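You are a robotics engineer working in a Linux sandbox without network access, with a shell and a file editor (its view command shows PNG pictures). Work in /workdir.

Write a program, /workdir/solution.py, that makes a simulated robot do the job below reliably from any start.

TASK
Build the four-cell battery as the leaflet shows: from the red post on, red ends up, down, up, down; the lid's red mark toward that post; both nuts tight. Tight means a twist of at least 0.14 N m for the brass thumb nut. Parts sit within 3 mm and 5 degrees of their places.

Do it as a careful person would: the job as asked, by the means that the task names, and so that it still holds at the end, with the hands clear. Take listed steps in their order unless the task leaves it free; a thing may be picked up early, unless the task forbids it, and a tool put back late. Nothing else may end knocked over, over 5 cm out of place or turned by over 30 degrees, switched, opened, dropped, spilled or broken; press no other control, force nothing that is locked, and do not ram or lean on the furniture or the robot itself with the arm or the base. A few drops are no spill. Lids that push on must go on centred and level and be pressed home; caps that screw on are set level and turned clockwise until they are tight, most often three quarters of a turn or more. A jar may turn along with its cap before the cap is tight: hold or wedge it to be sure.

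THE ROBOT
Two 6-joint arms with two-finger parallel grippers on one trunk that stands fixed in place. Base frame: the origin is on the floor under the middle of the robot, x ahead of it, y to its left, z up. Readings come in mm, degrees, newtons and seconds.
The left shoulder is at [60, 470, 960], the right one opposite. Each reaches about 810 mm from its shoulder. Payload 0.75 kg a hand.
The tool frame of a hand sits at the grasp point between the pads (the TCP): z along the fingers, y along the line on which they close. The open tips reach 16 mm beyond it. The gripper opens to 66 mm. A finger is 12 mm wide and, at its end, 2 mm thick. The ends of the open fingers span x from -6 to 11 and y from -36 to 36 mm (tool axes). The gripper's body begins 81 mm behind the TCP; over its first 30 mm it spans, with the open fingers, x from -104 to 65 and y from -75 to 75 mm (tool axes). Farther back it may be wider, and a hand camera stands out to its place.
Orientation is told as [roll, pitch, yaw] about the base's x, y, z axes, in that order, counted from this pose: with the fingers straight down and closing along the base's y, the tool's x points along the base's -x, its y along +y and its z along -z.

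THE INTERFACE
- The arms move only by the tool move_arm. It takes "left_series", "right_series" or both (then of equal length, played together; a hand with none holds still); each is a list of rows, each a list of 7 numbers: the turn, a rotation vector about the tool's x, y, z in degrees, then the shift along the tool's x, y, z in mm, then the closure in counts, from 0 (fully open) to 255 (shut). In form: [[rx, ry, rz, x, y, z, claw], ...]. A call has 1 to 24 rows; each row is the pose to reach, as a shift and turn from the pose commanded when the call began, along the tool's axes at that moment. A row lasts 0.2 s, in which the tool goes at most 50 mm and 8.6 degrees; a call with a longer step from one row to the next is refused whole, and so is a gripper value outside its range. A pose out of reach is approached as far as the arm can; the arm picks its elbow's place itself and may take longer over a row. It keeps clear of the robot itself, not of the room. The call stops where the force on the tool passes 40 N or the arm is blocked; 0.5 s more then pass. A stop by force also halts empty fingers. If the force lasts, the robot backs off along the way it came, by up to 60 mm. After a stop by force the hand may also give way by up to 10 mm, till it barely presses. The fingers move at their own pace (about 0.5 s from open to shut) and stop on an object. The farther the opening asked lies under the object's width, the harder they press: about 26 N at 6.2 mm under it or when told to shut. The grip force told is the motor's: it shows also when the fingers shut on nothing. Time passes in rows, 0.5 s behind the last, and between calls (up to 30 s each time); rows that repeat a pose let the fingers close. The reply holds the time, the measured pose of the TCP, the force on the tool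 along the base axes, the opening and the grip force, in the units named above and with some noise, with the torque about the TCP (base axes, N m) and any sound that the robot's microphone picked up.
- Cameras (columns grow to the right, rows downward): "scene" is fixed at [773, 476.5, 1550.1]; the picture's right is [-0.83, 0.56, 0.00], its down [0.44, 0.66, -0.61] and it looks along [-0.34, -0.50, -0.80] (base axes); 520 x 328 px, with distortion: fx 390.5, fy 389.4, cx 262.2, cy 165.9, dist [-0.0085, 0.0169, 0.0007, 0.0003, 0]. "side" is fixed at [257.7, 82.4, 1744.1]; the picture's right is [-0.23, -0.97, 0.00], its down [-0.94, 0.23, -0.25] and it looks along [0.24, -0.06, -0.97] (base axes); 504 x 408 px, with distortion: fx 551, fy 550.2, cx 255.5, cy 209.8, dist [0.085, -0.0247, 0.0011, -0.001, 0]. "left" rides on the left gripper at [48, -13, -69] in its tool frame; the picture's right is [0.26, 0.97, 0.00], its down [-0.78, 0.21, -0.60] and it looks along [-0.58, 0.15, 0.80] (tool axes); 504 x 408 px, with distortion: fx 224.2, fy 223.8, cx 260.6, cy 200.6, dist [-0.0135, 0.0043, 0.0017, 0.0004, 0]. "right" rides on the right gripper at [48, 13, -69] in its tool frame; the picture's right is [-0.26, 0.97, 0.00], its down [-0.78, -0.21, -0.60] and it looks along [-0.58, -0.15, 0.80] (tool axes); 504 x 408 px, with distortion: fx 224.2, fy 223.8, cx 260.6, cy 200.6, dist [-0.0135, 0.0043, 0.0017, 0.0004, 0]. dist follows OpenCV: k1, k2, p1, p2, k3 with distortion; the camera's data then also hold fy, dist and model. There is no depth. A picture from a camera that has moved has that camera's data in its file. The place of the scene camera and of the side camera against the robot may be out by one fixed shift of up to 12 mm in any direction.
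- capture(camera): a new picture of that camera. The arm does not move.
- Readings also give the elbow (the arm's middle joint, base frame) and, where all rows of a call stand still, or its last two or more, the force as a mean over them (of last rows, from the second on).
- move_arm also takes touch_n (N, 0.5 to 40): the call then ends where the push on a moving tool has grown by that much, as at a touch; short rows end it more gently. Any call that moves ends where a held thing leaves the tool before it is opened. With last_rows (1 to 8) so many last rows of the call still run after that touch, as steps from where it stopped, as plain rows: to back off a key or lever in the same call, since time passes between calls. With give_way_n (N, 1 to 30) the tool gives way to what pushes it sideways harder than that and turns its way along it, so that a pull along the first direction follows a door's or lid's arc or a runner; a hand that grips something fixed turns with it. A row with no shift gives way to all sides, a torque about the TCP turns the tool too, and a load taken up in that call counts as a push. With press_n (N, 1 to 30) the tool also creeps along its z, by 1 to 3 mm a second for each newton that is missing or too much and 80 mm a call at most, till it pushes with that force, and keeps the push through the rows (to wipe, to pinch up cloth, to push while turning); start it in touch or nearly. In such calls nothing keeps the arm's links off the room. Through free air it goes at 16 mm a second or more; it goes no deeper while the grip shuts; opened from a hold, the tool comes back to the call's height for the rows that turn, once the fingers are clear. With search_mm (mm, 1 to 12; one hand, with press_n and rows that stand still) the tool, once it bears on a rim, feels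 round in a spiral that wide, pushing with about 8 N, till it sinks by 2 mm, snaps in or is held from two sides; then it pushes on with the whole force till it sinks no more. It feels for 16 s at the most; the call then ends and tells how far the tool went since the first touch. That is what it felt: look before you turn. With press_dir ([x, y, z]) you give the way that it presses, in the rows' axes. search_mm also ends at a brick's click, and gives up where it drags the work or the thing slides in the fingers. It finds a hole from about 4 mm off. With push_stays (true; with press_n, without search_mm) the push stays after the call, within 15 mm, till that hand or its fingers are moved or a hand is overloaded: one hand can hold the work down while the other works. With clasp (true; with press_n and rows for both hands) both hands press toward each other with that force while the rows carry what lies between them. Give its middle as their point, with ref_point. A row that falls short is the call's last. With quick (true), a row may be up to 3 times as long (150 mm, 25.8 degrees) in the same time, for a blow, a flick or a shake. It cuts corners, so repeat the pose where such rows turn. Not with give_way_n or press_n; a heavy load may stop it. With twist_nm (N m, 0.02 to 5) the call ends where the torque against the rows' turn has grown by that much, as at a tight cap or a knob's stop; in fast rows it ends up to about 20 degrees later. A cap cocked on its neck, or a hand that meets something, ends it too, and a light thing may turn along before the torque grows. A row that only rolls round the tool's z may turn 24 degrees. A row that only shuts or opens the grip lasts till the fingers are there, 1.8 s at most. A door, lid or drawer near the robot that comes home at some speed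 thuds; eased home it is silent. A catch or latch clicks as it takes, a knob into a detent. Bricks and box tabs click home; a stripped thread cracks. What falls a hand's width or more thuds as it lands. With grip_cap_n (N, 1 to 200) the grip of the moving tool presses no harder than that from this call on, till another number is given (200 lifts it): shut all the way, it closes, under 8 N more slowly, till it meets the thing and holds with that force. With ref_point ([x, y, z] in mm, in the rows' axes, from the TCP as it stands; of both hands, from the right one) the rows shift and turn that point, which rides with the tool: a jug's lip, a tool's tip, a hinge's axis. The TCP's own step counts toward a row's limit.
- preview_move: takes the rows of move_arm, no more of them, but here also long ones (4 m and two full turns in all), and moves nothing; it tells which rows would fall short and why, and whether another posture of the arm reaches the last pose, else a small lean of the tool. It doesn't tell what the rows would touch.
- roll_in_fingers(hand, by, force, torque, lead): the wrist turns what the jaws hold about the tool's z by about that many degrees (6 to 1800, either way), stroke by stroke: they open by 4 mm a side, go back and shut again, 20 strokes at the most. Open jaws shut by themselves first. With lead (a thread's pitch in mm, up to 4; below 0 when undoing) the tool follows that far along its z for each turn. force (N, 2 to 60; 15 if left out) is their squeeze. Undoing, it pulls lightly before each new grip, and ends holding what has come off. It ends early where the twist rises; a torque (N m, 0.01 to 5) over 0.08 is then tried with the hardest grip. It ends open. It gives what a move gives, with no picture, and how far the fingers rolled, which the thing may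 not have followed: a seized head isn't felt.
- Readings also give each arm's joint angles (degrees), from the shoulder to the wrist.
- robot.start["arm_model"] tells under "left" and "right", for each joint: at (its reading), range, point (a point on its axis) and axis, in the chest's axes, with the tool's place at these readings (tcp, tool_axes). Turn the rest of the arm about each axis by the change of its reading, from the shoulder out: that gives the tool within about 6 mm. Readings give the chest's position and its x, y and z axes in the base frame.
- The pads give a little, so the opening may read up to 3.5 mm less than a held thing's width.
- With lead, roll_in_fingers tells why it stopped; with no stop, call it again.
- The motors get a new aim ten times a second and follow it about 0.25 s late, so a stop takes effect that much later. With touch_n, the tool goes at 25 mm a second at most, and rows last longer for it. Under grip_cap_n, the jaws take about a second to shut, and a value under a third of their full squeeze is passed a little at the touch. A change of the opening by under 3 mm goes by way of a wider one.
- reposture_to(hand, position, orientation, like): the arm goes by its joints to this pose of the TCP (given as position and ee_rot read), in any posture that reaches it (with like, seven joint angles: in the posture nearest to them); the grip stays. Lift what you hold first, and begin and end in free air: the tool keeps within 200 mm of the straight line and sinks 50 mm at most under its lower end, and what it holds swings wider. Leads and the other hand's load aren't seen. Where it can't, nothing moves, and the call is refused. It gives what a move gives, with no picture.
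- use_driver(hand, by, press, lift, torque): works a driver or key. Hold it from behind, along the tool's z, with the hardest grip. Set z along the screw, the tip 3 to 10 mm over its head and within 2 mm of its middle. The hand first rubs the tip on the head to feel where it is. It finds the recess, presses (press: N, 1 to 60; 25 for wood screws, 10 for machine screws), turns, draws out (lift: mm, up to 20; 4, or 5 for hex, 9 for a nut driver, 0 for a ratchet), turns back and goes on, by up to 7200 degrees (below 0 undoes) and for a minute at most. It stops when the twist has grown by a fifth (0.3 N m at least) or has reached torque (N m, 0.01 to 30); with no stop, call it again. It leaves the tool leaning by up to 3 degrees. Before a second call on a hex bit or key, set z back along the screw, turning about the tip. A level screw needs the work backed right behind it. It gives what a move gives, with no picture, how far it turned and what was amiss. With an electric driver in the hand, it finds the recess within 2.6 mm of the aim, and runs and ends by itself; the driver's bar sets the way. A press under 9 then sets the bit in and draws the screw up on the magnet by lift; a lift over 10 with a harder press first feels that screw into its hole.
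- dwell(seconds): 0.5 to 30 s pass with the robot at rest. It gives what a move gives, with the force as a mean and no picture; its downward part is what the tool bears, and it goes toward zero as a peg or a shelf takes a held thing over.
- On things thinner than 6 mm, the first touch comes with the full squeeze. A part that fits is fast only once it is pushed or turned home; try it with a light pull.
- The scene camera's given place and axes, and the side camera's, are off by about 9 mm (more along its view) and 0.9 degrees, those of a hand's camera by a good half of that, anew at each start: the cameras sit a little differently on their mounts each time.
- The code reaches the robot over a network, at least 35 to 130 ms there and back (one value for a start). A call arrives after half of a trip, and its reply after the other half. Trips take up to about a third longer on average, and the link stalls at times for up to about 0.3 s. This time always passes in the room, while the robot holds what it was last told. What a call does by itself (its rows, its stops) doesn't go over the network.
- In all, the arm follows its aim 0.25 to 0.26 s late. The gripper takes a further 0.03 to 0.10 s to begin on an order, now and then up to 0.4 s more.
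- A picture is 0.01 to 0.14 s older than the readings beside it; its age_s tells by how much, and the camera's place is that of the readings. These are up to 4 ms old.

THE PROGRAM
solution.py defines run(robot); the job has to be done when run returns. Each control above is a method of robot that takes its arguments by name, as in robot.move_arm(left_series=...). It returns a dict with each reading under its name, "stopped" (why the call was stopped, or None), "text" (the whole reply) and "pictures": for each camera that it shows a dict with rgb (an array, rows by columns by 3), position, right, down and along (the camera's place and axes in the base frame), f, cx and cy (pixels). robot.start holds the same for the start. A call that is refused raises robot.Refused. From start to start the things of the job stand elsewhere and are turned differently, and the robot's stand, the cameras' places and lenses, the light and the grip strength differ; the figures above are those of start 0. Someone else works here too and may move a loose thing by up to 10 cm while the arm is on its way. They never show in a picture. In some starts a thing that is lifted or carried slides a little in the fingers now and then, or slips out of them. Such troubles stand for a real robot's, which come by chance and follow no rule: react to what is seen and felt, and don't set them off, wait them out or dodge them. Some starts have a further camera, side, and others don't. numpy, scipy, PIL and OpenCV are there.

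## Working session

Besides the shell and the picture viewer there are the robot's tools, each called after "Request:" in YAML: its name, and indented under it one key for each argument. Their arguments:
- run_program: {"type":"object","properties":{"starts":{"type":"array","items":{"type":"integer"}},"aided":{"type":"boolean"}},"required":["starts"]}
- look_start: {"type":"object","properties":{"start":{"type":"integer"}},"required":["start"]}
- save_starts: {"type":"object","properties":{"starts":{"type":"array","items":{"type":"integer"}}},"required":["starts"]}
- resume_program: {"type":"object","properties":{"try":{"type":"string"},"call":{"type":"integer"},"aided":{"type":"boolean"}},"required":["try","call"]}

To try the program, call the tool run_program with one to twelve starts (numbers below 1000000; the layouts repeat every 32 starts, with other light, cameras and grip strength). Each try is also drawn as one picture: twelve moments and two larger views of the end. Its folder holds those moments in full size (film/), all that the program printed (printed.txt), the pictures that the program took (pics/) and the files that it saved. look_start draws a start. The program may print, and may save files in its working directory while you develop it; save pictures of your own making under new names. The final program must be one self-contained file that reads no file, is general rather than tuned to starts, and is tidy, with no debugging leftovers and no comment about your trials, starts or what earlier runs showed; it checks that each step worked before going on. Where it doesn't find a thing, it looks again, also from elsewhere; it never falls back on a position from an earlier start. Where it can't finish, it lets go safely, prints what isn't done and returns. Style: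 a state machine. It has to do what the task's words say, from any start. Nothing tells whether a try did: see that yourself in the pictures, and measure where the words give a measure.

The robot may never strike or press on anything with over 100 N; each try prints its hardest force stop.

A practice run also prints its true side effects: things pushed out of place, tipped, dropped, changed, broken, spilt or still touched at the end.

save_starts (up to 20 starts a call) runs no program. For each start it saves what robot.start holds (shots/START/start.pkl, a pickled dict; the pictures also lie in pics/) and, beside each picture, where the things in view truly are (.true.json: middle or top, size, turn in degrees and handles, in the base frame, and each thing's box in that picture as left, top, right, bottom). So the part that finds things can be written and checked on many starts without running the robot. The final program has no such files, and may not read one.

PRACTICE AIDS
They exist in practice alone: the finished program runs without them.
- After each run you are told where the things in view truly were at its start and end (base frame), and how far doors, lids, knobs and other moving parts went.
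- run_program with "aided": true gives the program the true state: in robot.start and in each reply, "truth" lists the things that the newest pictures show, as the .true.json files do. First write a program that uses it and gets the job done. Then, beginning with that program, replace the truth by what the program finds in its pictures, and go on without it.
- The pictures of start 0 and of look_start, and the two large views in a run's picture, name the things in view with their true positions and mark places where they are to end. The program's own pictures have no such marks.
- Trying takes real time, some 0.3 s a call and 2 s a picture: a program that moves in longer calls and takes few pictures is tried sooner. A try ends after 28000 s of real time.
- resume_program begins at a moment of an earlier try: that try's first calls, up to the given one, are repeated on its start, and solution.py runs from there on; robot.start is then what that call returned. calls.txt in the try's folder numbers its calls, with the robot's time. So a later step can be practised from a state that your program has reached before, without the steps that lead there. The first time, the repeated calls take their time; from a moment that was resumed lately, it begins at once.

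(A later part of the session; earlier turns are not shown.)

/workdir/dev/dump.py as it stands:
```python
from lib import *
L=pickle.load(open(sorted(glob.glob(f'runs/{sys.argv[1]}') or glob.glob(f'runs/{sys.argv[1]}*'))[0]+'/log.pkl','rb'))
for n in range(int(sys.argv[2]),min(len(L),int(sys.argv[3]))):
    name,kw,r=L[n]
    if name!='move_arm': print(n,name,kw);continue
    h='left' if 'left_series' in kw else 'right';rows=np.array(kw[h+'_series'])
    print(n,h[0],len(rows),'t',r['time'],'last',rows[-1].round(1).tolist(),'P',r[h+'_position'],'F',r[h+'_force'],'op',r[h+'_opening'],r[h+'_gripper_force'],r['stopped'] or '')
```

```bash
cd /workdir; for s in 3 12 21 28 14 10; do echo == $s; awk '/nut on the black post/{f=1} f' runs/033_start$s/out.txt | grep -v '^ *$' | head -7 | cut -c1-230; done
```

```text
== 3
#report c808 t2314  Not done: the nut on the red post is not in place; the nut on the black post is not in place; the nut on the red post is not tight; the nut on the black post is not tight.
== 12
#report c981 t2688  Not done: the nut on the red post is not in place; the nut on the black post is not in place; the nut on the red post is not tight; the nut on the black post is not tight.
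== 21
#report c805 t2225  Not done: the nut on the red post is not in place; the nut on the black post is not in place; the nut on the red post is not tight; the nut on the black post is not tight.
== 28
#report c792 t2174  Not done: the nut on the red post is not in place; the nut on the black post is not in place; the nut on the red post is not tight; the nut on the black post is not tight.
== 14
#report c809 t2125  Not done: the nut on the red post is not in place; the nut on the black post is not in place; the nut on the red post is not tight; the nut on the black post is not tight.
== 10
#report c1091 t2897  Not done: the nut on the red post is not in place; the nut on the black post is not in place; the nut on the red post is not tight; the nut on the black post is not tight.
```

```bash
cd /workdir; for s in 3 8 12 20 21 22 28 30 63 14 26 10; do echo == $s; awk '/nut on the black post/{exit} 1' runs/033_start$s/out.txt | grep '!!' | cut -c1-170; done;  for s in 8 22 30 63; do echo == $s; awk '/nut on the black post/{f=1} f' runs/033_start$s/out.txt | grep '!!' | cut -c1-170; done; grep -c . /tmp/plan_all.txt; grep '[A-Z][A-Z]\|Error' /tmp/plan_all.txt | cut -c1-400
```

```text
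== 3
!!c315 -> l[24 -185 0]t0y-1m1.54 inspect: the lid is not where it was seen
!!c479 screw_down: the fingers closed to 0.7 mm, not on the nut
!!c489 -> n[1 62 94]t0y-8m1.64 inspect: the nut is not where it was seen
!!c549 set_in: the nut on the red post is not seen in its seat
!!c590 carry: the left arm did not get where it should
!!c633 set_in: the nut on the red post is not seen in its seat
!!c660  survey: no loose nut is to be seen
!!c677  survey: no loose nut is to be seen
!!c700  survey: no loose nut is to be seen
!!c721  survey: no loose nut is to be seen
!!c742  survey: no loose nut is to be seen
!!c763  survey: no loose nut is to be seen
!!c786  survey: no loose nut is to be seen
!!c807  survey: no loose nut is to be seen
== 8
!!c106 carry: the left arm was stopped: stopped in row 8 (left hand): the held thing left the tool; the commanded pose is now the measured one
!!c188 carry: the left arm was stopped: stopped in row 10 (left hand): the held thing left the tool; the commanded pose is now the measured one
!!c250 -> c[31 252 7]t94y-101m1.67 inspect: the cell is not where it was seen
== 12
!!c46 take: no hand can take the spacer as it lies
!!c482 screw_down: the fingers closed to 0.0 mm, not on the nut
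!!c492 -> n[0 61 94]t1y20m1.50 inspect: the nut is not where it was seen
!!c566 set_in: the nut on the red post is not seen in its seat
!!c601 take: the nut is not where it was seen
!!c676 set_in: the nut on the red post is not seen in its seat
!!c713 take: the nut is not where it was seen
!!c759 take: the left arm was stopped: stopped in row 9 (left hand): the held thing left the tool; the commanded pose is now the measured one
!!c813 set_in: the nut on the red post is not seen in its seat
!!c850 take: the nut is not where it was seen
!!c904 set_in: the nut on the red post is not seen in its seat
!!c933  survey: no loose nut is to be seen
!!c953  survey: no loose nut is to be seen
!!c980  survey: no loose nut is to be seen
== 20
== 21
!!c476 screw_down: the fingers closed to 0.0 mm, not on the nut
!!c486 -> n[-0 61 94]t0y19m1.56 inspect: the nut is not where it was seen
!!c556 set_in: the nut on the red post is not seen in its seat
!!c580  survey: no loose nut is to be seen
!!c609  survey: no loose nut is to be seen
!!c631  survey: no loose nut is to be seen
!!c659  survey: no loose nut is to be seen
!!c682  survey: no loose nut is to be seen
!!c709  survey: no loose nut is to be seen
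!!c728  survey: no loose nut is to be seen
!!c757  survey: no loose nut is to be seen
!!c777  survey: no loose nut is to be seen
!!c804  survey: no loose nut is to be seen
== 22
== 28
!!c257 -> s[-45 -185 4]t0y-0m1.63 inspect: the spacer is not where it was seen
!!c490 screw_down: the fingers closed to 0.0 mm, not on the nut
!!c500 -> n[-1 61 94]t0y67m1.44 inspect: the nut is not where it was seen
!!c556 set_in: the nut on the red post is not seen in its seat
!!c583  survey: no loose nut is to be seen
!!c606  survey: no loose nut is to be seen
!!c637 -> n[39 65 11]t90y91m1.22 inspect: the nut is not where it was seen
!!c657  survey: no loose nut is to be seen
!!c682  survey: no loose nut is to be seen
!!c701  survey: no loose nut is to be seen
!!c724  survey: no loose nut is to be seen
!!c745  survey: no loose nut is to be seen
!!c772  survey: no loose nut is to be seen
!!c790  survey: no loose nut is to be seen
== 30
== 63
!!c141 take: the cell is not where it was seen
== 14
!!c497 screw_down: the fingers closed to 0.0 mm, not on the nut
!!c507 -> n[-0 61 94]t0y37m1.51 inspect: the nut is not where it was seen
!!c566 set_in: the nut on the red post is not seen in its seat
!!c621 set_in: the nut on the red post is not seen in its seat
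!!c652  survey: no loose nut is to be seen
!!c673  survey: no loose nut is to be seen
!!c699  survey: no loose nut is to be seen
!!c718  survey: no loose nut is to be seen
!!c720  survey: the left arm did not get where it should
!!c738  survey: no loose nut is to be seen
!!c763  survey: no loose nut is to be seen
!!c785  survey: no loose nut is to be seen
!!c808  survey: no loose nut is to be seen
== 26
== 10
!!c653 screw_down: the fingers closed to 0.0 mm, not on the nut
!!c664 -> n[0 61 94]t0y-20m1.58 inspect: the nut is not where it was seen
!!c727 set_in: the nut on the red post is not seen in its seat
!!c760 take: the nut is not where it was seen
!!c831 set_in: the nut on the red post is not seen in its seat
!!c876 set_in: the left arm has no free way
!!c898 set_in: the nut on the red post is not seen in its seat
!!c965 set_in: the nut on the red post is not seen in its seat
!!c987  survey: no loose nut is to be seen
!!c1016  survey: no loose nut is to be seen
!!c1037  survey: no loose nut is to be seen
!!c1069  survey: no loose nut is to be seen
!!c1090  survey: no loose nut is to be seen
== 8
!!c680 set_in: the nut on the black post does not go in
== 22
!!c499 -> n[-101 149 2]t90y-175m1.35 inspect: the nut is not where it was seen
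== 30
!!c511 take: the nut is not where it was seen
!!c522 take: the nut is not where it was seen
== 63
21
```

```bash
cd /workdir; for s in 3 12 21 28 14 10 8 20 22 30 63 26; do echo -n "$s: "; grep '#screw_down' runs/033_start$s/out.txt | head -1 | cut -c1-210; done; python3 dev/dump.py 033_start28 468 491 | cut -c1-170
```

```text
3: #screw_down c388 t1063  stroke left 140 32 L392:0.77 f0.56/0.9mm0d L394:0.72 f0.65/0.3mm0d 140 139 139 140 139 139 139 140 140 L442:0.55 f0.60/0.7mm0d sit [0.7 0.8 2.0 0.3 -0.1 -0.0] L445:0.74 f0.60/1.0mm0d L44
12: #screw_down c369 t927  stroke left 120 40 L374:0.82 f0.58/0.7mm1d L377:0.83 f0.76/0.1mm0d 120 120 119 119 119 119 119 119 119 119 119 L432:0.62 f0.46/0.6mm1d sit [0.2 0.3 1.7 0.2 0.7 0.0] L435:0.81 f0.64/0.2mm0
21: #screw_down c376 t940  stroke left 120 38 L381:0.82 f0.57/0.5mm0d L383:0.79 f0.64/0.2mm0d 120 119 120 120 119 120 119 119 119 119 119 L448:0.62 f0.51/0.2mm1d sit [0.3 0.0 1.3 0.7 0.4 0.0] L451:0.83 f0.75/0.4mm0
28: #screw_down c371 t949  stroke left 155 35 L376:0.79 f0.60/0.7mm0d L382:0.80 f0.58/0.2mm0d 155 154 154 154 154 154 154 154 L435:0.63 f0.59/0.5mm0d sit [-0.2 -0.0 1.9 0.2 -0.1 -0.0] L438:0.79 f0.64/0.9mm0d L440:0
14: #screw_down c383 t920  stroke left 155 28 L388:0.64 f0.66/0.5mm0d L390:0.68 f0.61/0.3mm0d 155 155 154 155 154 154 154 154 L444:0.65 f0.52/0.5mm1d sit [0.1 -0.2 1.8 0.7 0.4 0.0] L447:0.68 f0.70/0.9mm0d L449:0.65
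10: #screw_down c509 t1249  stroke left 95 45 L514:0.79 f0.69/0.6mm0d L516:0.76 f0.64/0.3mm0d 94 94 94 94 95 94 95 95 94 95 95 94 95 L584:0.62 f0.59/0.6mm2d sit [-0.0 0.5 1.4 -2.2 0.4 -0.0] L587:0.80 f0.59/1.4mm0d 
8: #screw_down c452 t1192  stroke right 120 35 R457:0.82 f0.61/0.5mm0d R459:0.85 f0.59/0.4mm0d 120 120 120 119 119 120 119 119 119 120 120 R511:0.78 f0.55/0.5mm0d sit [-0.1 -0.1 1.4 0.2 0.1 0.0] R514:0.80 f0.53/0.
20: #screw_down c369 t865  stroke right 125 42 R373:0.83 f0.53/1.7mm0d R378:0.86 f0.58/0.5mm0d 125 124 125 124 124 124 124 124 124 124 R437:0.61 f0.52/0.5mm1d sit [1.0 -0.2 1.4 1.0 0.2 0.0] R440:0.70 f0.54/0.5mm0d 
22: #screw_down c359 t922  stroke left 180 2 L364:0.96 f0.93/1.5mm0d L366:0.91 f0.82/0.1mm0d 180 180 180 180 179 180 180 L420:0.75 f0.69/0.8mm0d sit [0.1 -1.1 1.4 -0.0 0.5 -0.0] L423:0.75 f0.85/0.4mm0d L426:0.79 f0
30: #screw_down c355 t859  stroke right 120 35 R359:0.91 f0.59/0.6mm0d R361:0.96 f0.62/0.8mm0d 120 120 119 119 119 119 119 119 120 119 120 R420:0.70 f0.44/1.3mm0d sit [-0.3 0.2 1.7 0.4 0.2 0.0] R423:0.95 f0.57/0.7m
63: #screw_down c372 t914  stroke right 120 35 R378:0.88 f0.60/0.9mm0d R380:0.84 f0.61/0.4mm0d 119 120 119 119 119 119 120 120 119 119 120 R435:0.56 f0.52/0.6mm1d sit [0.1 -0.3 1.8 0.3 0.5 -0.0] R438:0.84 f0.60/1.2
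26: #screw_down c354 t880  stroke right 180 2 R359:0.92 f0.73/0.5mm1d R362:0.93 f0.73/0.3mm0d 179 179 180 180 180 179 180 R415:0.85 f0.45/0.8mm0d sit [1.1 0.4 2.6 -0.2 -0.2 -0.0] R418:0.88 f0.71/1.2mm1d R422:0.96 f
468 l 24 t 1197.3 last [-88.0, 0.5, -125.3, 3.2, -8.8, 13.9, 112.0] P [478.0, 72.7, 855.4] F [-5.9, 8.3, 0.8] op 37.3 0.1 
469 l 2 t 1198.2 last [1.0, 0.0, -0.6, -6.1, -2.3, -10.0, 112.0] P [478.1, 70.9, 856.0] F [3.9, -5.5, -1.0] op 37.3 0.1 
470 l 4 t 1199.6 last [-0.0, -0.2, -0.2, -3.0, 0.2, -0.3, 112.0] P [479.6, 71.4, 865.5] F [3.3, -4.8, 1.0] op 37.3 0.0 
471 l 5 t 1201.2 last [-0.2, -0.0, 0.4, 3.3, 0.4, 2.3, 112.0] P [478.9, 73.4, 855.7] F [0.1, 0.4, -0.8] op 37.3 0.1 
472 l 4 t 1202.5 last [0.2, 0.2, -0.2, 0.3, -0.8, -0.8, 112.0] P [479.7, 71.3, 859.1] F [5.7, -6.6, -0.4] op 37.3 0.0 
473 l 2 t 1203.9 last [0.0, -0.0, 0.0, 0.0, -0.0, 0.0, 255.0] P [479.7, 71.8, 858.8] F [0.2, 0.9, 0.6] op 20.7 25.6 
474 l 24 t 1211.2 last [87.5, 0.7, 125.5, -10.4, -3.5, 1.7, 255.0] P [490.4, 75.5, 870.3] F [-8.3, 5.7, 1.4] op 20.2 24.2 
475 l 2 t 1212.2 last [-0.0, -0.0, -0.0, -0.0, -0.0, -0.0, 112.0] P [489.0, 74.0, 868.9] F [-5.9, 3.0, 0.5] op 37.3 0.1 
476 l 24 t 1217.5 last [-87.9, 0.4, -125.4, 2.9, -8.8, 14.0, 112.0] P [478.6, 72.6, 858.0] F [-6.3, 9.2, 0.9] op 37.3 0.2 
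477 l 2 t 1218.6 last [0.7, 0.0, -0.5, -4.4, -1.7, -7.2, 112.0] P [478.7, 70.6, 861.2] F [-1.7, 3.5, -0.5] op 37.3 0.0 
478 l 4 t 1220.0 last [-0.3, -0.1, 0.2, 0.1, 1.4, 4.4, 112.0] P [479.4, 71.2, 857.2] F [-0.2, -0.1, -1.2] op 37.3 0.1 
479 l 2 t 1221.5 last [-0.0, -0.0, -0.0, 0.0, 0.0, 0.0, 255.0] P [480.4, 72.3, 857.2] F [-0.3, 1.2, -0.1] op 20.7 25.7 
480 l 24 t 1230.5 last [87.8, 0.7, 125.3, -8.2, -4.0, 1.3, 255.0] P [490.2, 74.9, 868.5] F [-9.2, 5.6, 2.4] op 20.2 23.6 
481 l 2 t 1231.7 last [-0.0, 0.0, -0.0, 0.0, 0.0, 0.0, 112.0] P [490.5, 74.8, 868.0] F [-1.6, 1.5, 2.1] op 37.3 0.0 
482 l 24 t 1237.0 last [-87.9, 0.4, -125.2, 2.0, -8.6, 12.5, 112.0] P [477.4, 70.7, 855.3] F [-6.4, 7.7, 1.3] op 37.3 0.1 
483 l 2 t 1238.0 last [0.7, 0.0, -0.5, -4.6, -1.7, -7.4, 112.0] P [478.0, 70.2, 857.6] F [-4.6, 6.2, -0.8] op 37.3 0.0 
484 l 4 t 1239.3 last [-0.2, 0.1, -0.1, -0.9, 1.3, 2.0, 112.0] P [479.8, 71.7, 856.3] F [2.7, -5.0, -1.0] op 37.3 0.0 
485 l 2 t 1240.7 last [0.0, 0.0, 0.0, 0.0, -0.0, -0.0, 255.0] P [479.7, 72.1, 855.9] F [-0.7, 0.4, -0.5] op 20.7 25.7 
486 l 24 t 1248.3 last [87.7, 0.6, 125.5, -7.7, -4.3, 1.9, 255.0] P [491.1, 76.8, 867.4] F [5.3, -1.7, 4.7] op 20.2 23.5 stopped in row 21 (left hand): the torque grew by
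487 l 2 t 1249.3 last [0.0, 0.0, -0.0, 0.0, 0.0, 0.0, 112.0] P [492.3, 77.3, 866.6] F [6.5, -3.3, 2.4] op 37.0 0.1 
488 l 23 t 1254.5 last [-75.4, 1.1, -107.4, 2.2, -12.8, 13.9, 112.0] P [475.5, 71.8, 850.6] F [-3.2, 5.2, -0.8] op 37.3 0.0 
489 l 5 t 1256.1 last [0.8, -0.5, -0.1, -5.6, -1.7, -2.8, 112.0] P [479.1, 71.1, 855.5] F [0.6, -1.7, -1.1] op 37.3 0.0 
490 l 2 t 1258.0 last [-0.0, 0.0, 0.0, -0.0, 0.0, 0.0, 255.0] P [478.9, 71.9, 854.1] F [2.7, -4.1, -0.2] op 0.0 10.1 
```

```bash
cd /workdir; ls; wc -l src/*; ls runs | tail -15; cat src/i_hands.py
```

```text
dev
pics
runs
shots
solution.py
src
start0
    93 src/a_geom.py
   160 src/b_solids.py
   232 src/c_view.py
   110 src/d_parts.py
   279 src/e_arm.py
   275 src/f_plan.py
   137 src/f_spot.py
   266 src/g_work.py
   227 src/i_hands.py
   296 src/j_job.py
  2075 total
031_start31
031_start8
032_start8
033_start10
033_start12
033_start14
033_start20
033_start21
033_start22
033_start26
033_start28
033_start3
033_start30
033_start63
033_start8
# ----------------------------------------------------------------------------
# Handling: taking a part, passing it on, and setting it into its seat.
# ----------------------------------------------------------------------------
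def holding(arm, kind):
    return -3.5 < arm.opening - kind.width < 1.5


def close_on(arm, part):
    """Shut the fingers and check that they have the part's width between them."""
    arm.open_to(0, grip_cap_n=200)
    if not holding(arm, part.kind):
        raise Trouble(f"the fingers closed to {arm.opening} mm, not on the {part.kind.name}")
    part.pass_to(arm)


def approach(work, arm, part, grip, gap=TAKE_GAP):
    """Bring the open fingers round the part, looking at it on the way."""
    arm.open_to(part.kind.width + gap)
    work.travel(arm, backed(part.T @ grip))
    doubt = spread(2, 2, 2, 2, 2, 2) if part.arm else spread(3, 3, 1.3, 1.5, 1.5, 2)
    for distance in (22.0, 0.0):
        if not work.refit(part, work.look(arm), doubt):
            raise Trouble(f"the {part.kind.name} is not where it was seen")
        arm.glide(backed(part.T @ grip, distance), within=1.2)
        doubt = doubt / 4


def pick(work, arm, part, tool):
    work.attempts.append(tool)
    approach(work, arm, part, inv(part.T) @ tool)
    close_on(arm, part)
    arm.glide(raised(arm.T, 25), within=4)
    work.attempts.pop()
    work.check_grip(part)


def let_go(arm, part, gap):
    """Open the fingers and draw them off the part."""
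    tool = arm.T
    if part.arm is arm:
        part.pass_to(None)
    arm.open_to(part.kind.width + gap)
    arm.glide(tool, within=1.5)
    arm.glide(backed(tool, 20), 4.0)
    arm.glide(backed(tool), 8.0)


def hand_over(work, part, held_out, taken):
    giver, taker = part.arm, work.other(part.arm)
    work.park(taker)
    work.travel(giver, held_out)
    work.check_grip(part)
    approach(work, taker, part, taken)
    close_on(taker, part)
    let_go(giver, part, LEAVE_GAP)
    work.park(giver)
    work.check_grip(part)


def lay_down(work, part, course):
    """Lay the held part on a free spot from which its course is good."""
    arm, tool = part.arm, course.resting(part.arm, part.grip)[1]
    if tool is None:
        raise Trouble(f"there is no place to lay the {part.kind.name} down")
    spot = tool @ inv(part.grip)
    work.park(work.other(arm))
    work.travel(arm, raised(tool, 25))
    work.check_grip(part)
    arm.glide(raised(spot, 6) @ part.grip, 4.0, within=2.0)
    for _ in range(4):
        if part.place[2] > spot[2, 3] + 0.5:
            arm.follow(arm.line(raised(spot, -1.5) @ part.grip, 1.75), free=False, sinking=True)
    let_go(arm, part, TAKE_GAP)


def rub(part, middle, radius):
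    """Bear lightly on what the part has caught on, and weave about this pose so that it drops in."""
    arm, beat = part.arm, np.arange(1, 17)
    swell = radius * np.minimum(1, np.minimum(beat, 16 - beat) / 2)
    across, along, twist = (swell * np.sin(2 * np.pi * beat / period + radius * 5) for period in (5.6, 9.0, 7.0))
    twist *= 0 if part.kind.round else 0.5
    outward = arm.outward
    tools = [motion(np.r_[a * np.cross(Z, outward) + b * outward, c * Z], middle[:3, 3]) @ middle @ part.grip
             for a, b, c in zip(across, along, twist)]
    arm.follow(arm.joints(np.array(tools)), free=False, push=arm.give(part.place, -(0.5 + radius / 3) * Z))


def lower(part, goal, rest):
    """Lower the part to this height over the goal; tells whether it got there."""
    arm, radii, lowest = part.arm, [1.0, 1.5, 1.2, 2.0, 1.5, 2.5], rest + 0.8

    def height():
        return part.place[2] - goal[2, 3]

    for _ in range(20):
        before = height()
        wanted = max(lowest, before - 6.0)
        arm.follow(arm.line(raised(goal, wanted) @ part.grip, 1.75), free=False, sinking=True)
        if height() < rest + 2.5 or before - 1.5 < height() < 6:
            return True
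        if wanted == lowest > rest - 3:
            lowest -= 2.0
        elif height() > before - 1.5:
            if not radii:
                break
            rub(part, raised(goal, height() - 2.0), radii.pop(0))
    return False


def insert(work, part, seat, leave):
    """Set the held part into its seat; gives the arms whose cameras see it there."""
    arm, watcher = part.arm, work.other(part.arm)
    tool = leave.best(arm, part.grip)[1]
    if tool is None:
        raise Trouble(f"the {part.kind.name} cannot be set in as it is held")
    target, entry = tool @ inv(part.grip), seat.catches[0]
    work.attempts.append(tool)
    work.park(watcher)
    work.travel(arm, raised(tool, entry + 12), short=True)
    watcher.open_to(FULL_OPENING)
    corners = apply(raised(target, entry), part.kind.body.points[::9])
    sideways = heading(arm.outward) + 90 * np.sign(arm.outward[1]) - heading(work.shoulder(watcher))
    later = [arm.hand().at(raised(tool, height)) for height in (0, entry)] + [arm.hand().at(backed(tool))]
    eyes = [arm, watcher] if work.watch(watcher, corners, 140, 35, sideways, later) else [arm]
    for _ in range(3):
        for above in (8.0, 4.5):
            if not work.measure(part, eyes):
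                raise Trouble(f"the {part.kind.name} is not in the hand as it should be")
            goal = work.holder.T @ target
            arm.glide(raised(goal, entry + above) @ part.grip, 4.0, within=2.0)
        if lower(part, goal, seat.rest):
            return eyes
        arm.glide(raised(arm.T, max(3.0, entry + 4 - part.place[2] + goal[2, 3])), 2.0)
    raise Trouble(f"the {seat.name} does not go in")


NUT_PITCH, NUT_SQUEEZE, BEARING_TWIST, TEST_TWIST = 0.8, 27.0, 0.12, 0.17


class Stroke:
    """The longest turn that a hand can give a nut about its post, from one azimuth down to another."""

    LONGEST, STEP, GAP = 180, 5, 15.0

    def __init__(self, arms, place, obstacles):
        obstacles, azimuths = Cluster(obstacles), np.arange(0, 360, self.STEP)
        best = -np.inf
        for arm, lean, side in itertools.product(arms, np.arange(0, 61, 2.5), (90, -90)):
            grip = pose(1.0 * Z, about(0, -lean) @ about(2, side) @ DOWN) @ pose(0.5 * Z - PINCH)
            tools = pose(place, about(2, azimuths)) @ grip
            q = arm.joints(tools)
            strains = strain(q)
            good = (strains < 1.3) & (q[:, 2] > 50) & (np.abs(q - np.roll(q, 1, 0)).max(1) < 25)
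            if good.sum() * self.STEP <= best:
                continue
            hand = hand_cluster(arm.side, NUT.width + self.GAP)
            good[good] = [hand.clearance(T, obstacles, 3) >= 2 for T in tools[good]]
            for low in np.flatnonzero(good):
                count = np.argmin(np.r_[np.roll(good, -low)[:self.LONGEST // self.STEP + 1], False])
                length = self.STEP * (count - 1)
                merit = length * (1 - 0.3 * np.roll(strains, -low)[:count].mean()) - 0.1 * lean
                if merit > max(best, 15):
                    best, self.arm, self.grip, self.low, self.high = merit, arm, grip, azimuths[low], azimuths[low] + length
        if best < 0:
            raise Trouble("no hand can turn the nut")
        self.place = place

    def tool(self, azimuth):
        return pose(self.place, about(2, azimuth)) @ self.grip

    def azimuth(self):
        middle = (self.low + self.high) / 2
        return middle + wrap(heading(self.arm.T[:3, 1]) - heading(self.tool(middle)[:3, 1]))

    def path(self, goal, step):
        start = self.azimuth()
        return self.tool(np.linspace(start, goal, int(abs(goal - start) / step) + 2)[1:])

    def regrip(self):
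        """Open, go back to the beginning of the stroke, and shut again."""
        arm = self.arm
        arm.open_to(NUT.width + self.GAP)
        arm.follow(arm.joints(self.path(self.high, 7.0)))
        if norm(difference(arm.T, self.tool(self.high))[:3]) > 1.6:
            arm.glide(self.tool(self.high), within=1.5)
        arm.open_to(0, grip_cap_n=NUT_SQUEEZE)
        if not holding(arm, NUT):
            raise Trouble(f"the fingers closed to {arm.opening} mm, not on the nut")

    def turn(self, degrees, step, **options):
        """Turn clockwise, within the stroke; gives how far, and whether the twist has stopped the hand."""
        arm, start = self.arm, self.azimuth()
        level = (arm.T @ inv(self.grip))[2, 3] - self.place[2]
        try:
            arm.follow(arm.joints(raised(self.path(max(self.low, start - degrees), step), level)), free=False,
                       push=arm.give(self.place, -1.2 * Z), **options)
        except Trouble:
            if "torque" not in (arm.readings["stopped"] or ""):
                raise
        return start - self.azimuth(), bool(arm.readings["stopped"])

    def run_down(self, most):
        """Spin the nut down by about so much at the most; gives how far, and whether it has come to bear."""
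        total, stopped = 0.0, False
        while total < most and not stopped:
            self.regrip()
            turned, stopped = self.turn(self.LONGEST, 7.0, twist_nm=BEARING_TWIST)
            if turned < 10 and not stopped:
                raise Trouble("the hand does not turn")
            total += turned
            self.place[2] = max(self.place[2] - NUT_PITCH * turned / 360, NUT_SEAT)
        return total, stopped

    def tighten(self):
        """Twist the nut by turns until the pads slip and to test it; tells whether it has stood two tests running."""
        passed = 0
        for _ in range(8):
            self.regrip()
            self.turn(35, 3.5)
            self.regrip()
            turned, stopped = self.turn(40, 3.5, twist_nm=TEST_TWIST)
            passed = passed + 1 if stopped and turned < 24 else 0
            if passed == 2:
                return True
        return False
```

```bash
cd /workdir; cat src/j_job.py
```

```text
# ----------------------------------------------------------------------------
# The job: each state does a step, checks it, and names the state that follows.
# ----------------------------------------------------------------------------
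ZONES = [((-125, 60), (80, 300)), ((-125, 60), (-300, -80)), ((-125, -20), (-110, 110)), ((0, 150), (-350, -200)),
         ((30, 60), (-130, 130)), ((-125, -10), (-350, -170)), ((-125, -10), (150, 320))]
ASIDES = (0, 50, -50, 25, -25, 90, -90)


def patch(x, y, z=5.0):
    return np.array([(a, b, z) for a in np.linspace(*x, 4) for b in np.linspace(*y, 5)])


class Job:
    MOST_TROUBLES, MOST_REGRASPS, MOST_CLEARINGS, MOST_SCREWINGS = 12, 6, 4, 9

    def __init__(self, robot):
        self.work = Workplace(robot)
        self.calibrated, self.tight, self.faults = set(), set(), []
        self.part = self.course = self.screwing = None
        self.troubles = self.surveys = self.passings = self.jams = self.regrasps = self.clearings = self.screwings = 0

    def run(self):
        state = self.find_bench
        while state:
            try:
                state = state()
            except (Trouble, self.work.robot.Refused, np.linalg.LinAlgError) as trouble:
                print(f"{state.__name__}: {trouble}")
                self.troubles += 1
                following = self.recover if self.troubles <= self.MOST_TROUBLES else self.give_up
                state = {self.give_up: self.clear, self.clear: self.report}.get(state, following)

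    @property
    def seat(self):
        """The first seat that is still empty."""
        return next((seat for seat in SEATS if seat not in self.work.seated), None)

    @property
    def aside(self):
        """After each trouble, things are looked at from another side."""
        return ASIDES[self.troubles % len(ASIDES)]

    def seat_for(self, kind):
        return next(seat for seat in SEATS if seat.kind is kind and seat not in self.work.seated)

    def pack_before(self, seat):
        """The parts that are still to go in before this seat's turn comes."""
        return [early.kind.body.at(self.work.holder.T @ early.T)
                for early in SEATS[SEATS.index(self.seat):SEATS.index(seat)]]

    def shut_in(self):
        """A loose part that no hand would get at once the pack has grown beside it, if there is one."""
        work, holder = self.work, Cluster([HOLDER])
        wanted = {seat.kind for seat in SEATS if seat not in work.seated} - {self.seat.kind}
        for part in work.loose() if self.clearings < self.MOST_CLEARINGS else []:
            if part.kind in wanted and part.kind.cluster.clearance(part.T, holder, 50) < 50:
                later = work.bodies(part, *work.arms) + self.pack_before(self.seat_for(part.kind))
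                site = Site(part.kind, part.T, later, TAKE_GAP, 25, 1.0)
                if not any(cost < 3.5 for arm in work.arms for cost, _, _ in ranked(arm, [site], 1)):
                    self.clearings += 1
                    return part
        return None

    def all_found(self):
        wanted = [seat.kind for seat in SEATS]
        return all(sum(part.kind is kind for part in self.work.parts) >= wanted.count(kind) for kind in wanted)

    def miss(self, part, seat):
        return difference(part.like(self.work.holder.T @ seat.T), part.T)

    def sitting(self, part, seat):
        """Whether the part is in its seat; for a nut, whether it is on its post."""
        miss = self.miss(part, seat)
        if part.kind is NUT:
            return norm(miss[:2]) < 3.5 and -3 < miss[2] < 8.5 and norm(miss[3:]) < 15
        return norm(miss[:3]) < 2.5 and norm(miss[3:]) < 4

    def find_bench(self):
        """Find the bench roughly: in the fixed cameras, again with the hands out of their way, then from the hands."""
        work = self.work
        fixed = [camera for camera in ("scene", "side") if camera in work.robot.start["pictures"]]
        found = not self.troubles % 2 and any(work.place_bench(camera) for camera in fixed)
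        for arm in work.arms:
            work.park(arm)
        found = found or any(work.place_bench(camera) for camera in reversed(fixed))
        for arm in work.arms:
            if not found and work.watch(arm, patch((-90, 90), (-150, 150)), 340, 60, self.aside, margin=110.0):
                found = work.place_bench(arm.side)
                work.park(arm)
        if not found:
            raise Trouble("the cell holder is not to be seen")
        return self.calibrate

    def calibrate(self):
        """Each hand looks at the holder and at its own finger tips."""
        work, holder = self.work, patch((-22, 22), (-78, 78))
        for arm in [arm for arm in work.arms if arm not in self.calibrated]:
            arm.open_to(FULL_OPENING)
            work.watch(arm, holder, 240, 60, self.aside, margin=60.0)
            views = [work.look(arm, afresh=True)]
            if views[0].share < 0.35:
                raise Trouble(f"the {arm.side} hand does not see the holder")
            for opening, aside in ((30, -35), (FULL_OPENING, 35)):
                arm.open_to(opening)
                work.watch(arm, holder, 165, 48, aside + self.aside)
                views.append(work.look(arm))
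            if not work.learn_mount(arm, views):
                raise Trouble(f"the {arm.side} hand does not see its finger tips")
            work.note(work.look(arm))
            work.park(arm)
            self.calibrated.add(arm)
        return self.survey

    def survey(self):
        """Look over the bench, zone by zone, until every part is accounted for."""
        work, aside = self.work, ASIDES[self.surveys % len(ASIDES)]
        self.surveys += 1
        for count, points in enumerate(patch(*zone) for zone in ZONES):
            if count >= 2 and self.all_found():
                break
            arm = work.nearest(points.mean(0))[0] if abs(points[:, 1].mean()) > 50 else work.arms[self.surveys % 2]
            work.park(work.other(arm))
            arm.open_to(FULL_OPENING)
            if work.watch(arm, points, 195, 55, aside):
                work.note(work.look(arm))
        if not work.loose(self.seat.kind):
            raise Trouble(f"no loose {self.seat.kind.name} is to be seen")
        return self.inspect

    def inspect(self):
        """Look closely at the part that is next, or at one that must be got out of the way of the pack first."""
        work, views = self.work, []
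        part = self.shut_in() or min(work.loose(self.seat.kind), key=lambda part: norm(part.place - self.seat.T[:3, 3]))
        seat = self.seat_for(part.kind)
        points, small = apply(part.T, part.kind.body.points[::7]), part.kind is NUT
        for arm, aside in itertools.product(work.nearest(part.place), (-40, 40) if small else (0,)):
            if len(views) < 1 + small:
                work.park(work.other(arm))
                arm.open_to(FULL_OPENING)
                if work.watch(arm, points, 120 if small else 160, 45 if small else 55, aside + self.aside):
                    views.append(work.look(arm))
                    work.note(views[-1])
        self.part = part = work.successor(part)
        if not (views and work.examine(part, views, seat)):
            work.parts.remove(part)
            raise Trouble(f"the {part.kind.name} is not where it was seen")
        return self.book if self.sitting(part, seat) else self.take

    def take(self):
        """Plan the part's course and take it up; in a tight spot the finger tips may graze the ground."""
        work, part, seat = self.work, self.part, self.seat_for(self.part.kind)
        obstacles = work.bodies(part, *work.arms)
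        later = obstacles + self.pack_before(seat)
        leave = Site(part.kind, work.holder.T @ seat.T, later, LEAVE_GAP, seat.catches[0] + 12, 1.0, work.attempts)
        self.course, self.passings, self.jams = Course(work.arms, leave, later), 0, 0
        plan = self.course.start if seat is self.seat else self.course.start_to_rest
        for least in (0.3, -1.0, -2.5):
            start = plan(Site(part.kind, part.T, obstacles, TAKE_GAP, 25, least, work.attempts))
            if start:
                work.park(work.other(start[0]))
                pick(work, start[0], part, start[1])
                return self.carry
        raise Trouble(f"no hand can take the {part.kind.name} as it lies")

    def carry(self):
        """Pass the part from hand to hand until it is held so that it can go in."""
        if self.part.kind is not self.seat.kind or self.jams >= 2 or not holding(self.part.arm, self.part.kind):
            return self.regrasp
        cost, passing = self.course.onward(self.part.arm, self.part.grip, 2)
        if cost == np.inf or (passing and self.passings >= 5):
            return self.regrasp
        if passing:
            self.passings += 1
            hand_over(self.work, self.part, *passing)
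            return self.carry
        return self.set_in

    def regrasp(self):
        lay_down(self.work, self.part, self.course)
        self.regrasps += 1
        return self.inspect if self.regrasps < self.MOST_REGRASPS else self.give_up

    def set_in(self):
        work, seat, part = self.work, self.seat, self.part
        self.jams += 1
        eyes = insert(work, part, seat, self.course.leave)
        let_go(part.arm, part, LEAVE_GAP)
        part.T = part.like(work.holder.T @ raised(seat.T, seat.rest))
        if not (work.measure(part, eyes) and self.sitting(part, seat)):
            raise Trouble(f"the {seat.name} is not seen in its seat")
        return self.book

    def book(self):
        """The part is seen in its seat."""
        seat, part = self.seat, self.part
        part.T = part.like(self.work.holder.T @ raised(seat.T, np.clip(self.miss(part, seat)[2], 0, seat.rest)))
        self.work.seated[seat] = part
        self.work.attempts.clear()
        self.troubles = self.regrasps = 0
        return self.proceed

    def proceed(self):
        self.screwing = next((seat for seat in reversed(self.work.seated)
                              if seat.kind is NUT and seat not in self.tight), None)
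        if self.screwing:
            return self.screw_down if self.screwings < self.MOST_SCREWINGS else self.give_up
        if self.seat:
            return self.inspect if self.all_found() else self.survey
        return self.review

    def screw_down(self):
        """Run a nut down its post and tighten it. If it has moved, the other nut is to be tried again."""
        work, seat = self.work, self.screwing
        self.screwings += 1
        nut = work.seated[seat]
        stroke = Stroke(work.arms, nut.place.copy(), work.bodies(nut, *work.arms))
        work.park(work.other(stroke.arm))
        for _ in range(5):
            nut.T = pose(nut.place, about(2, stroke.high))
            approach(work, stroke.arm, nut, stroke.grip, stroke.GAP)
            stroke.place = nut.place.copy()
            turned, bearing = stroke.run_down(1200)
            tight = bearing and stroke.tighten()
            nut.T = pose(stroke.place)
            let_go(stroke.arm, nut, stroke.GAP)
            if turned > 360:
                self.tight.clear()
            if not (work.measure(nut, [stroke.arm]) and self.sitting(nut, seat)):
                break
            if tight and self.miss(nut, seat)[2] < 2.0:
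                self.tight.add(seat)
                return self.proceed
        raise Trouble(f"the {seat.name} is not seen to be tight")

    def review(self):
        """Look the whole pack over from both sides."""
        work, doubtful = self.work, set(SEATS)
        for arm, aside in itertools.product(work.arms, (25, -20)):
            if doubtful:
                work.park(work.other(arm))
                arm.open_to(FULL_OPENING)
                work.watch(arm, patch((-17, -17), (-70, 70), 50.0), 170, 25,
                           aside * np.sign(SHOULDERS[arm.side][1]))
                view = work.look(arm)
                work.refit_holder(view)
                for seat in list(doubtful):
                    part = copy.copy(work.seated[seat])
                    merit, part.T = appraise(part.kind, part.T, [view], work.bodies(work.seated[seat], *work.arms),
                                             spread(2, 2, 2, 2, 2, 2))
                    if merit is not None and merit > 0.7 * LEAST_MERIT[part.kind] and self.sitting(part, seat):
                        doubtful.remove(seat)
        self.faults = [f"the {seat.name} is not seen to sit right" for seat in SEATS if seat in doubtful]
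        return self.clear

    def recover(self):
        """Get the hands free, see what they hold, and go on from there."""
        work = self.work
        for part in [part for part in work.parts if part.arm and part.arm.opening < 2]:
            part.pass_to(None)
            if not overlap(part.body, FRAME):
                work.parts.remove(part)
        if self.screwing:
            del work.seated[self.screwing]
            self.screwing = None
        for arm in sorted(work.arms, key=lambda arm: len(work.load(arm))):
            work.withdraw(arm)
            if not work.load(arm):
                work.park(arm)
        if len(self.calibrated) < 2:
            return self.calibrate if self.calibrated else self.find_bench
        if self.part in work.parts and self.part.arm:
            work.refind(self.part)
            return self.carry
        return self.proceed

    def give_up(self):
        if self.part and self.part.arm and self.part.arm.opening > 2:
            self.work.withdraw(self.part.arm)
            lay_down(self.work, self.part, self.course)
        return self.clear

    def clear(self):
        for arm in self.work.arms:
            self.work.withdraw(arm)
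            self.work.park(arm)
        return self.report

    def report(self):
        faults = ([f"the {seat.name} is not in place" for seat in SEATS if seat not in self.work.seated]
                  + [f"the {seat.name} is not tight" for seat in SEATS if seat.kind is NUT and seat not in self.tight]
                  + self.faults)
        print("Not done: " + "; ".join(faults) + "." if faults else "The battery is built and both nuts are tight.")


def run(robot):
    Job(robot).run()
```

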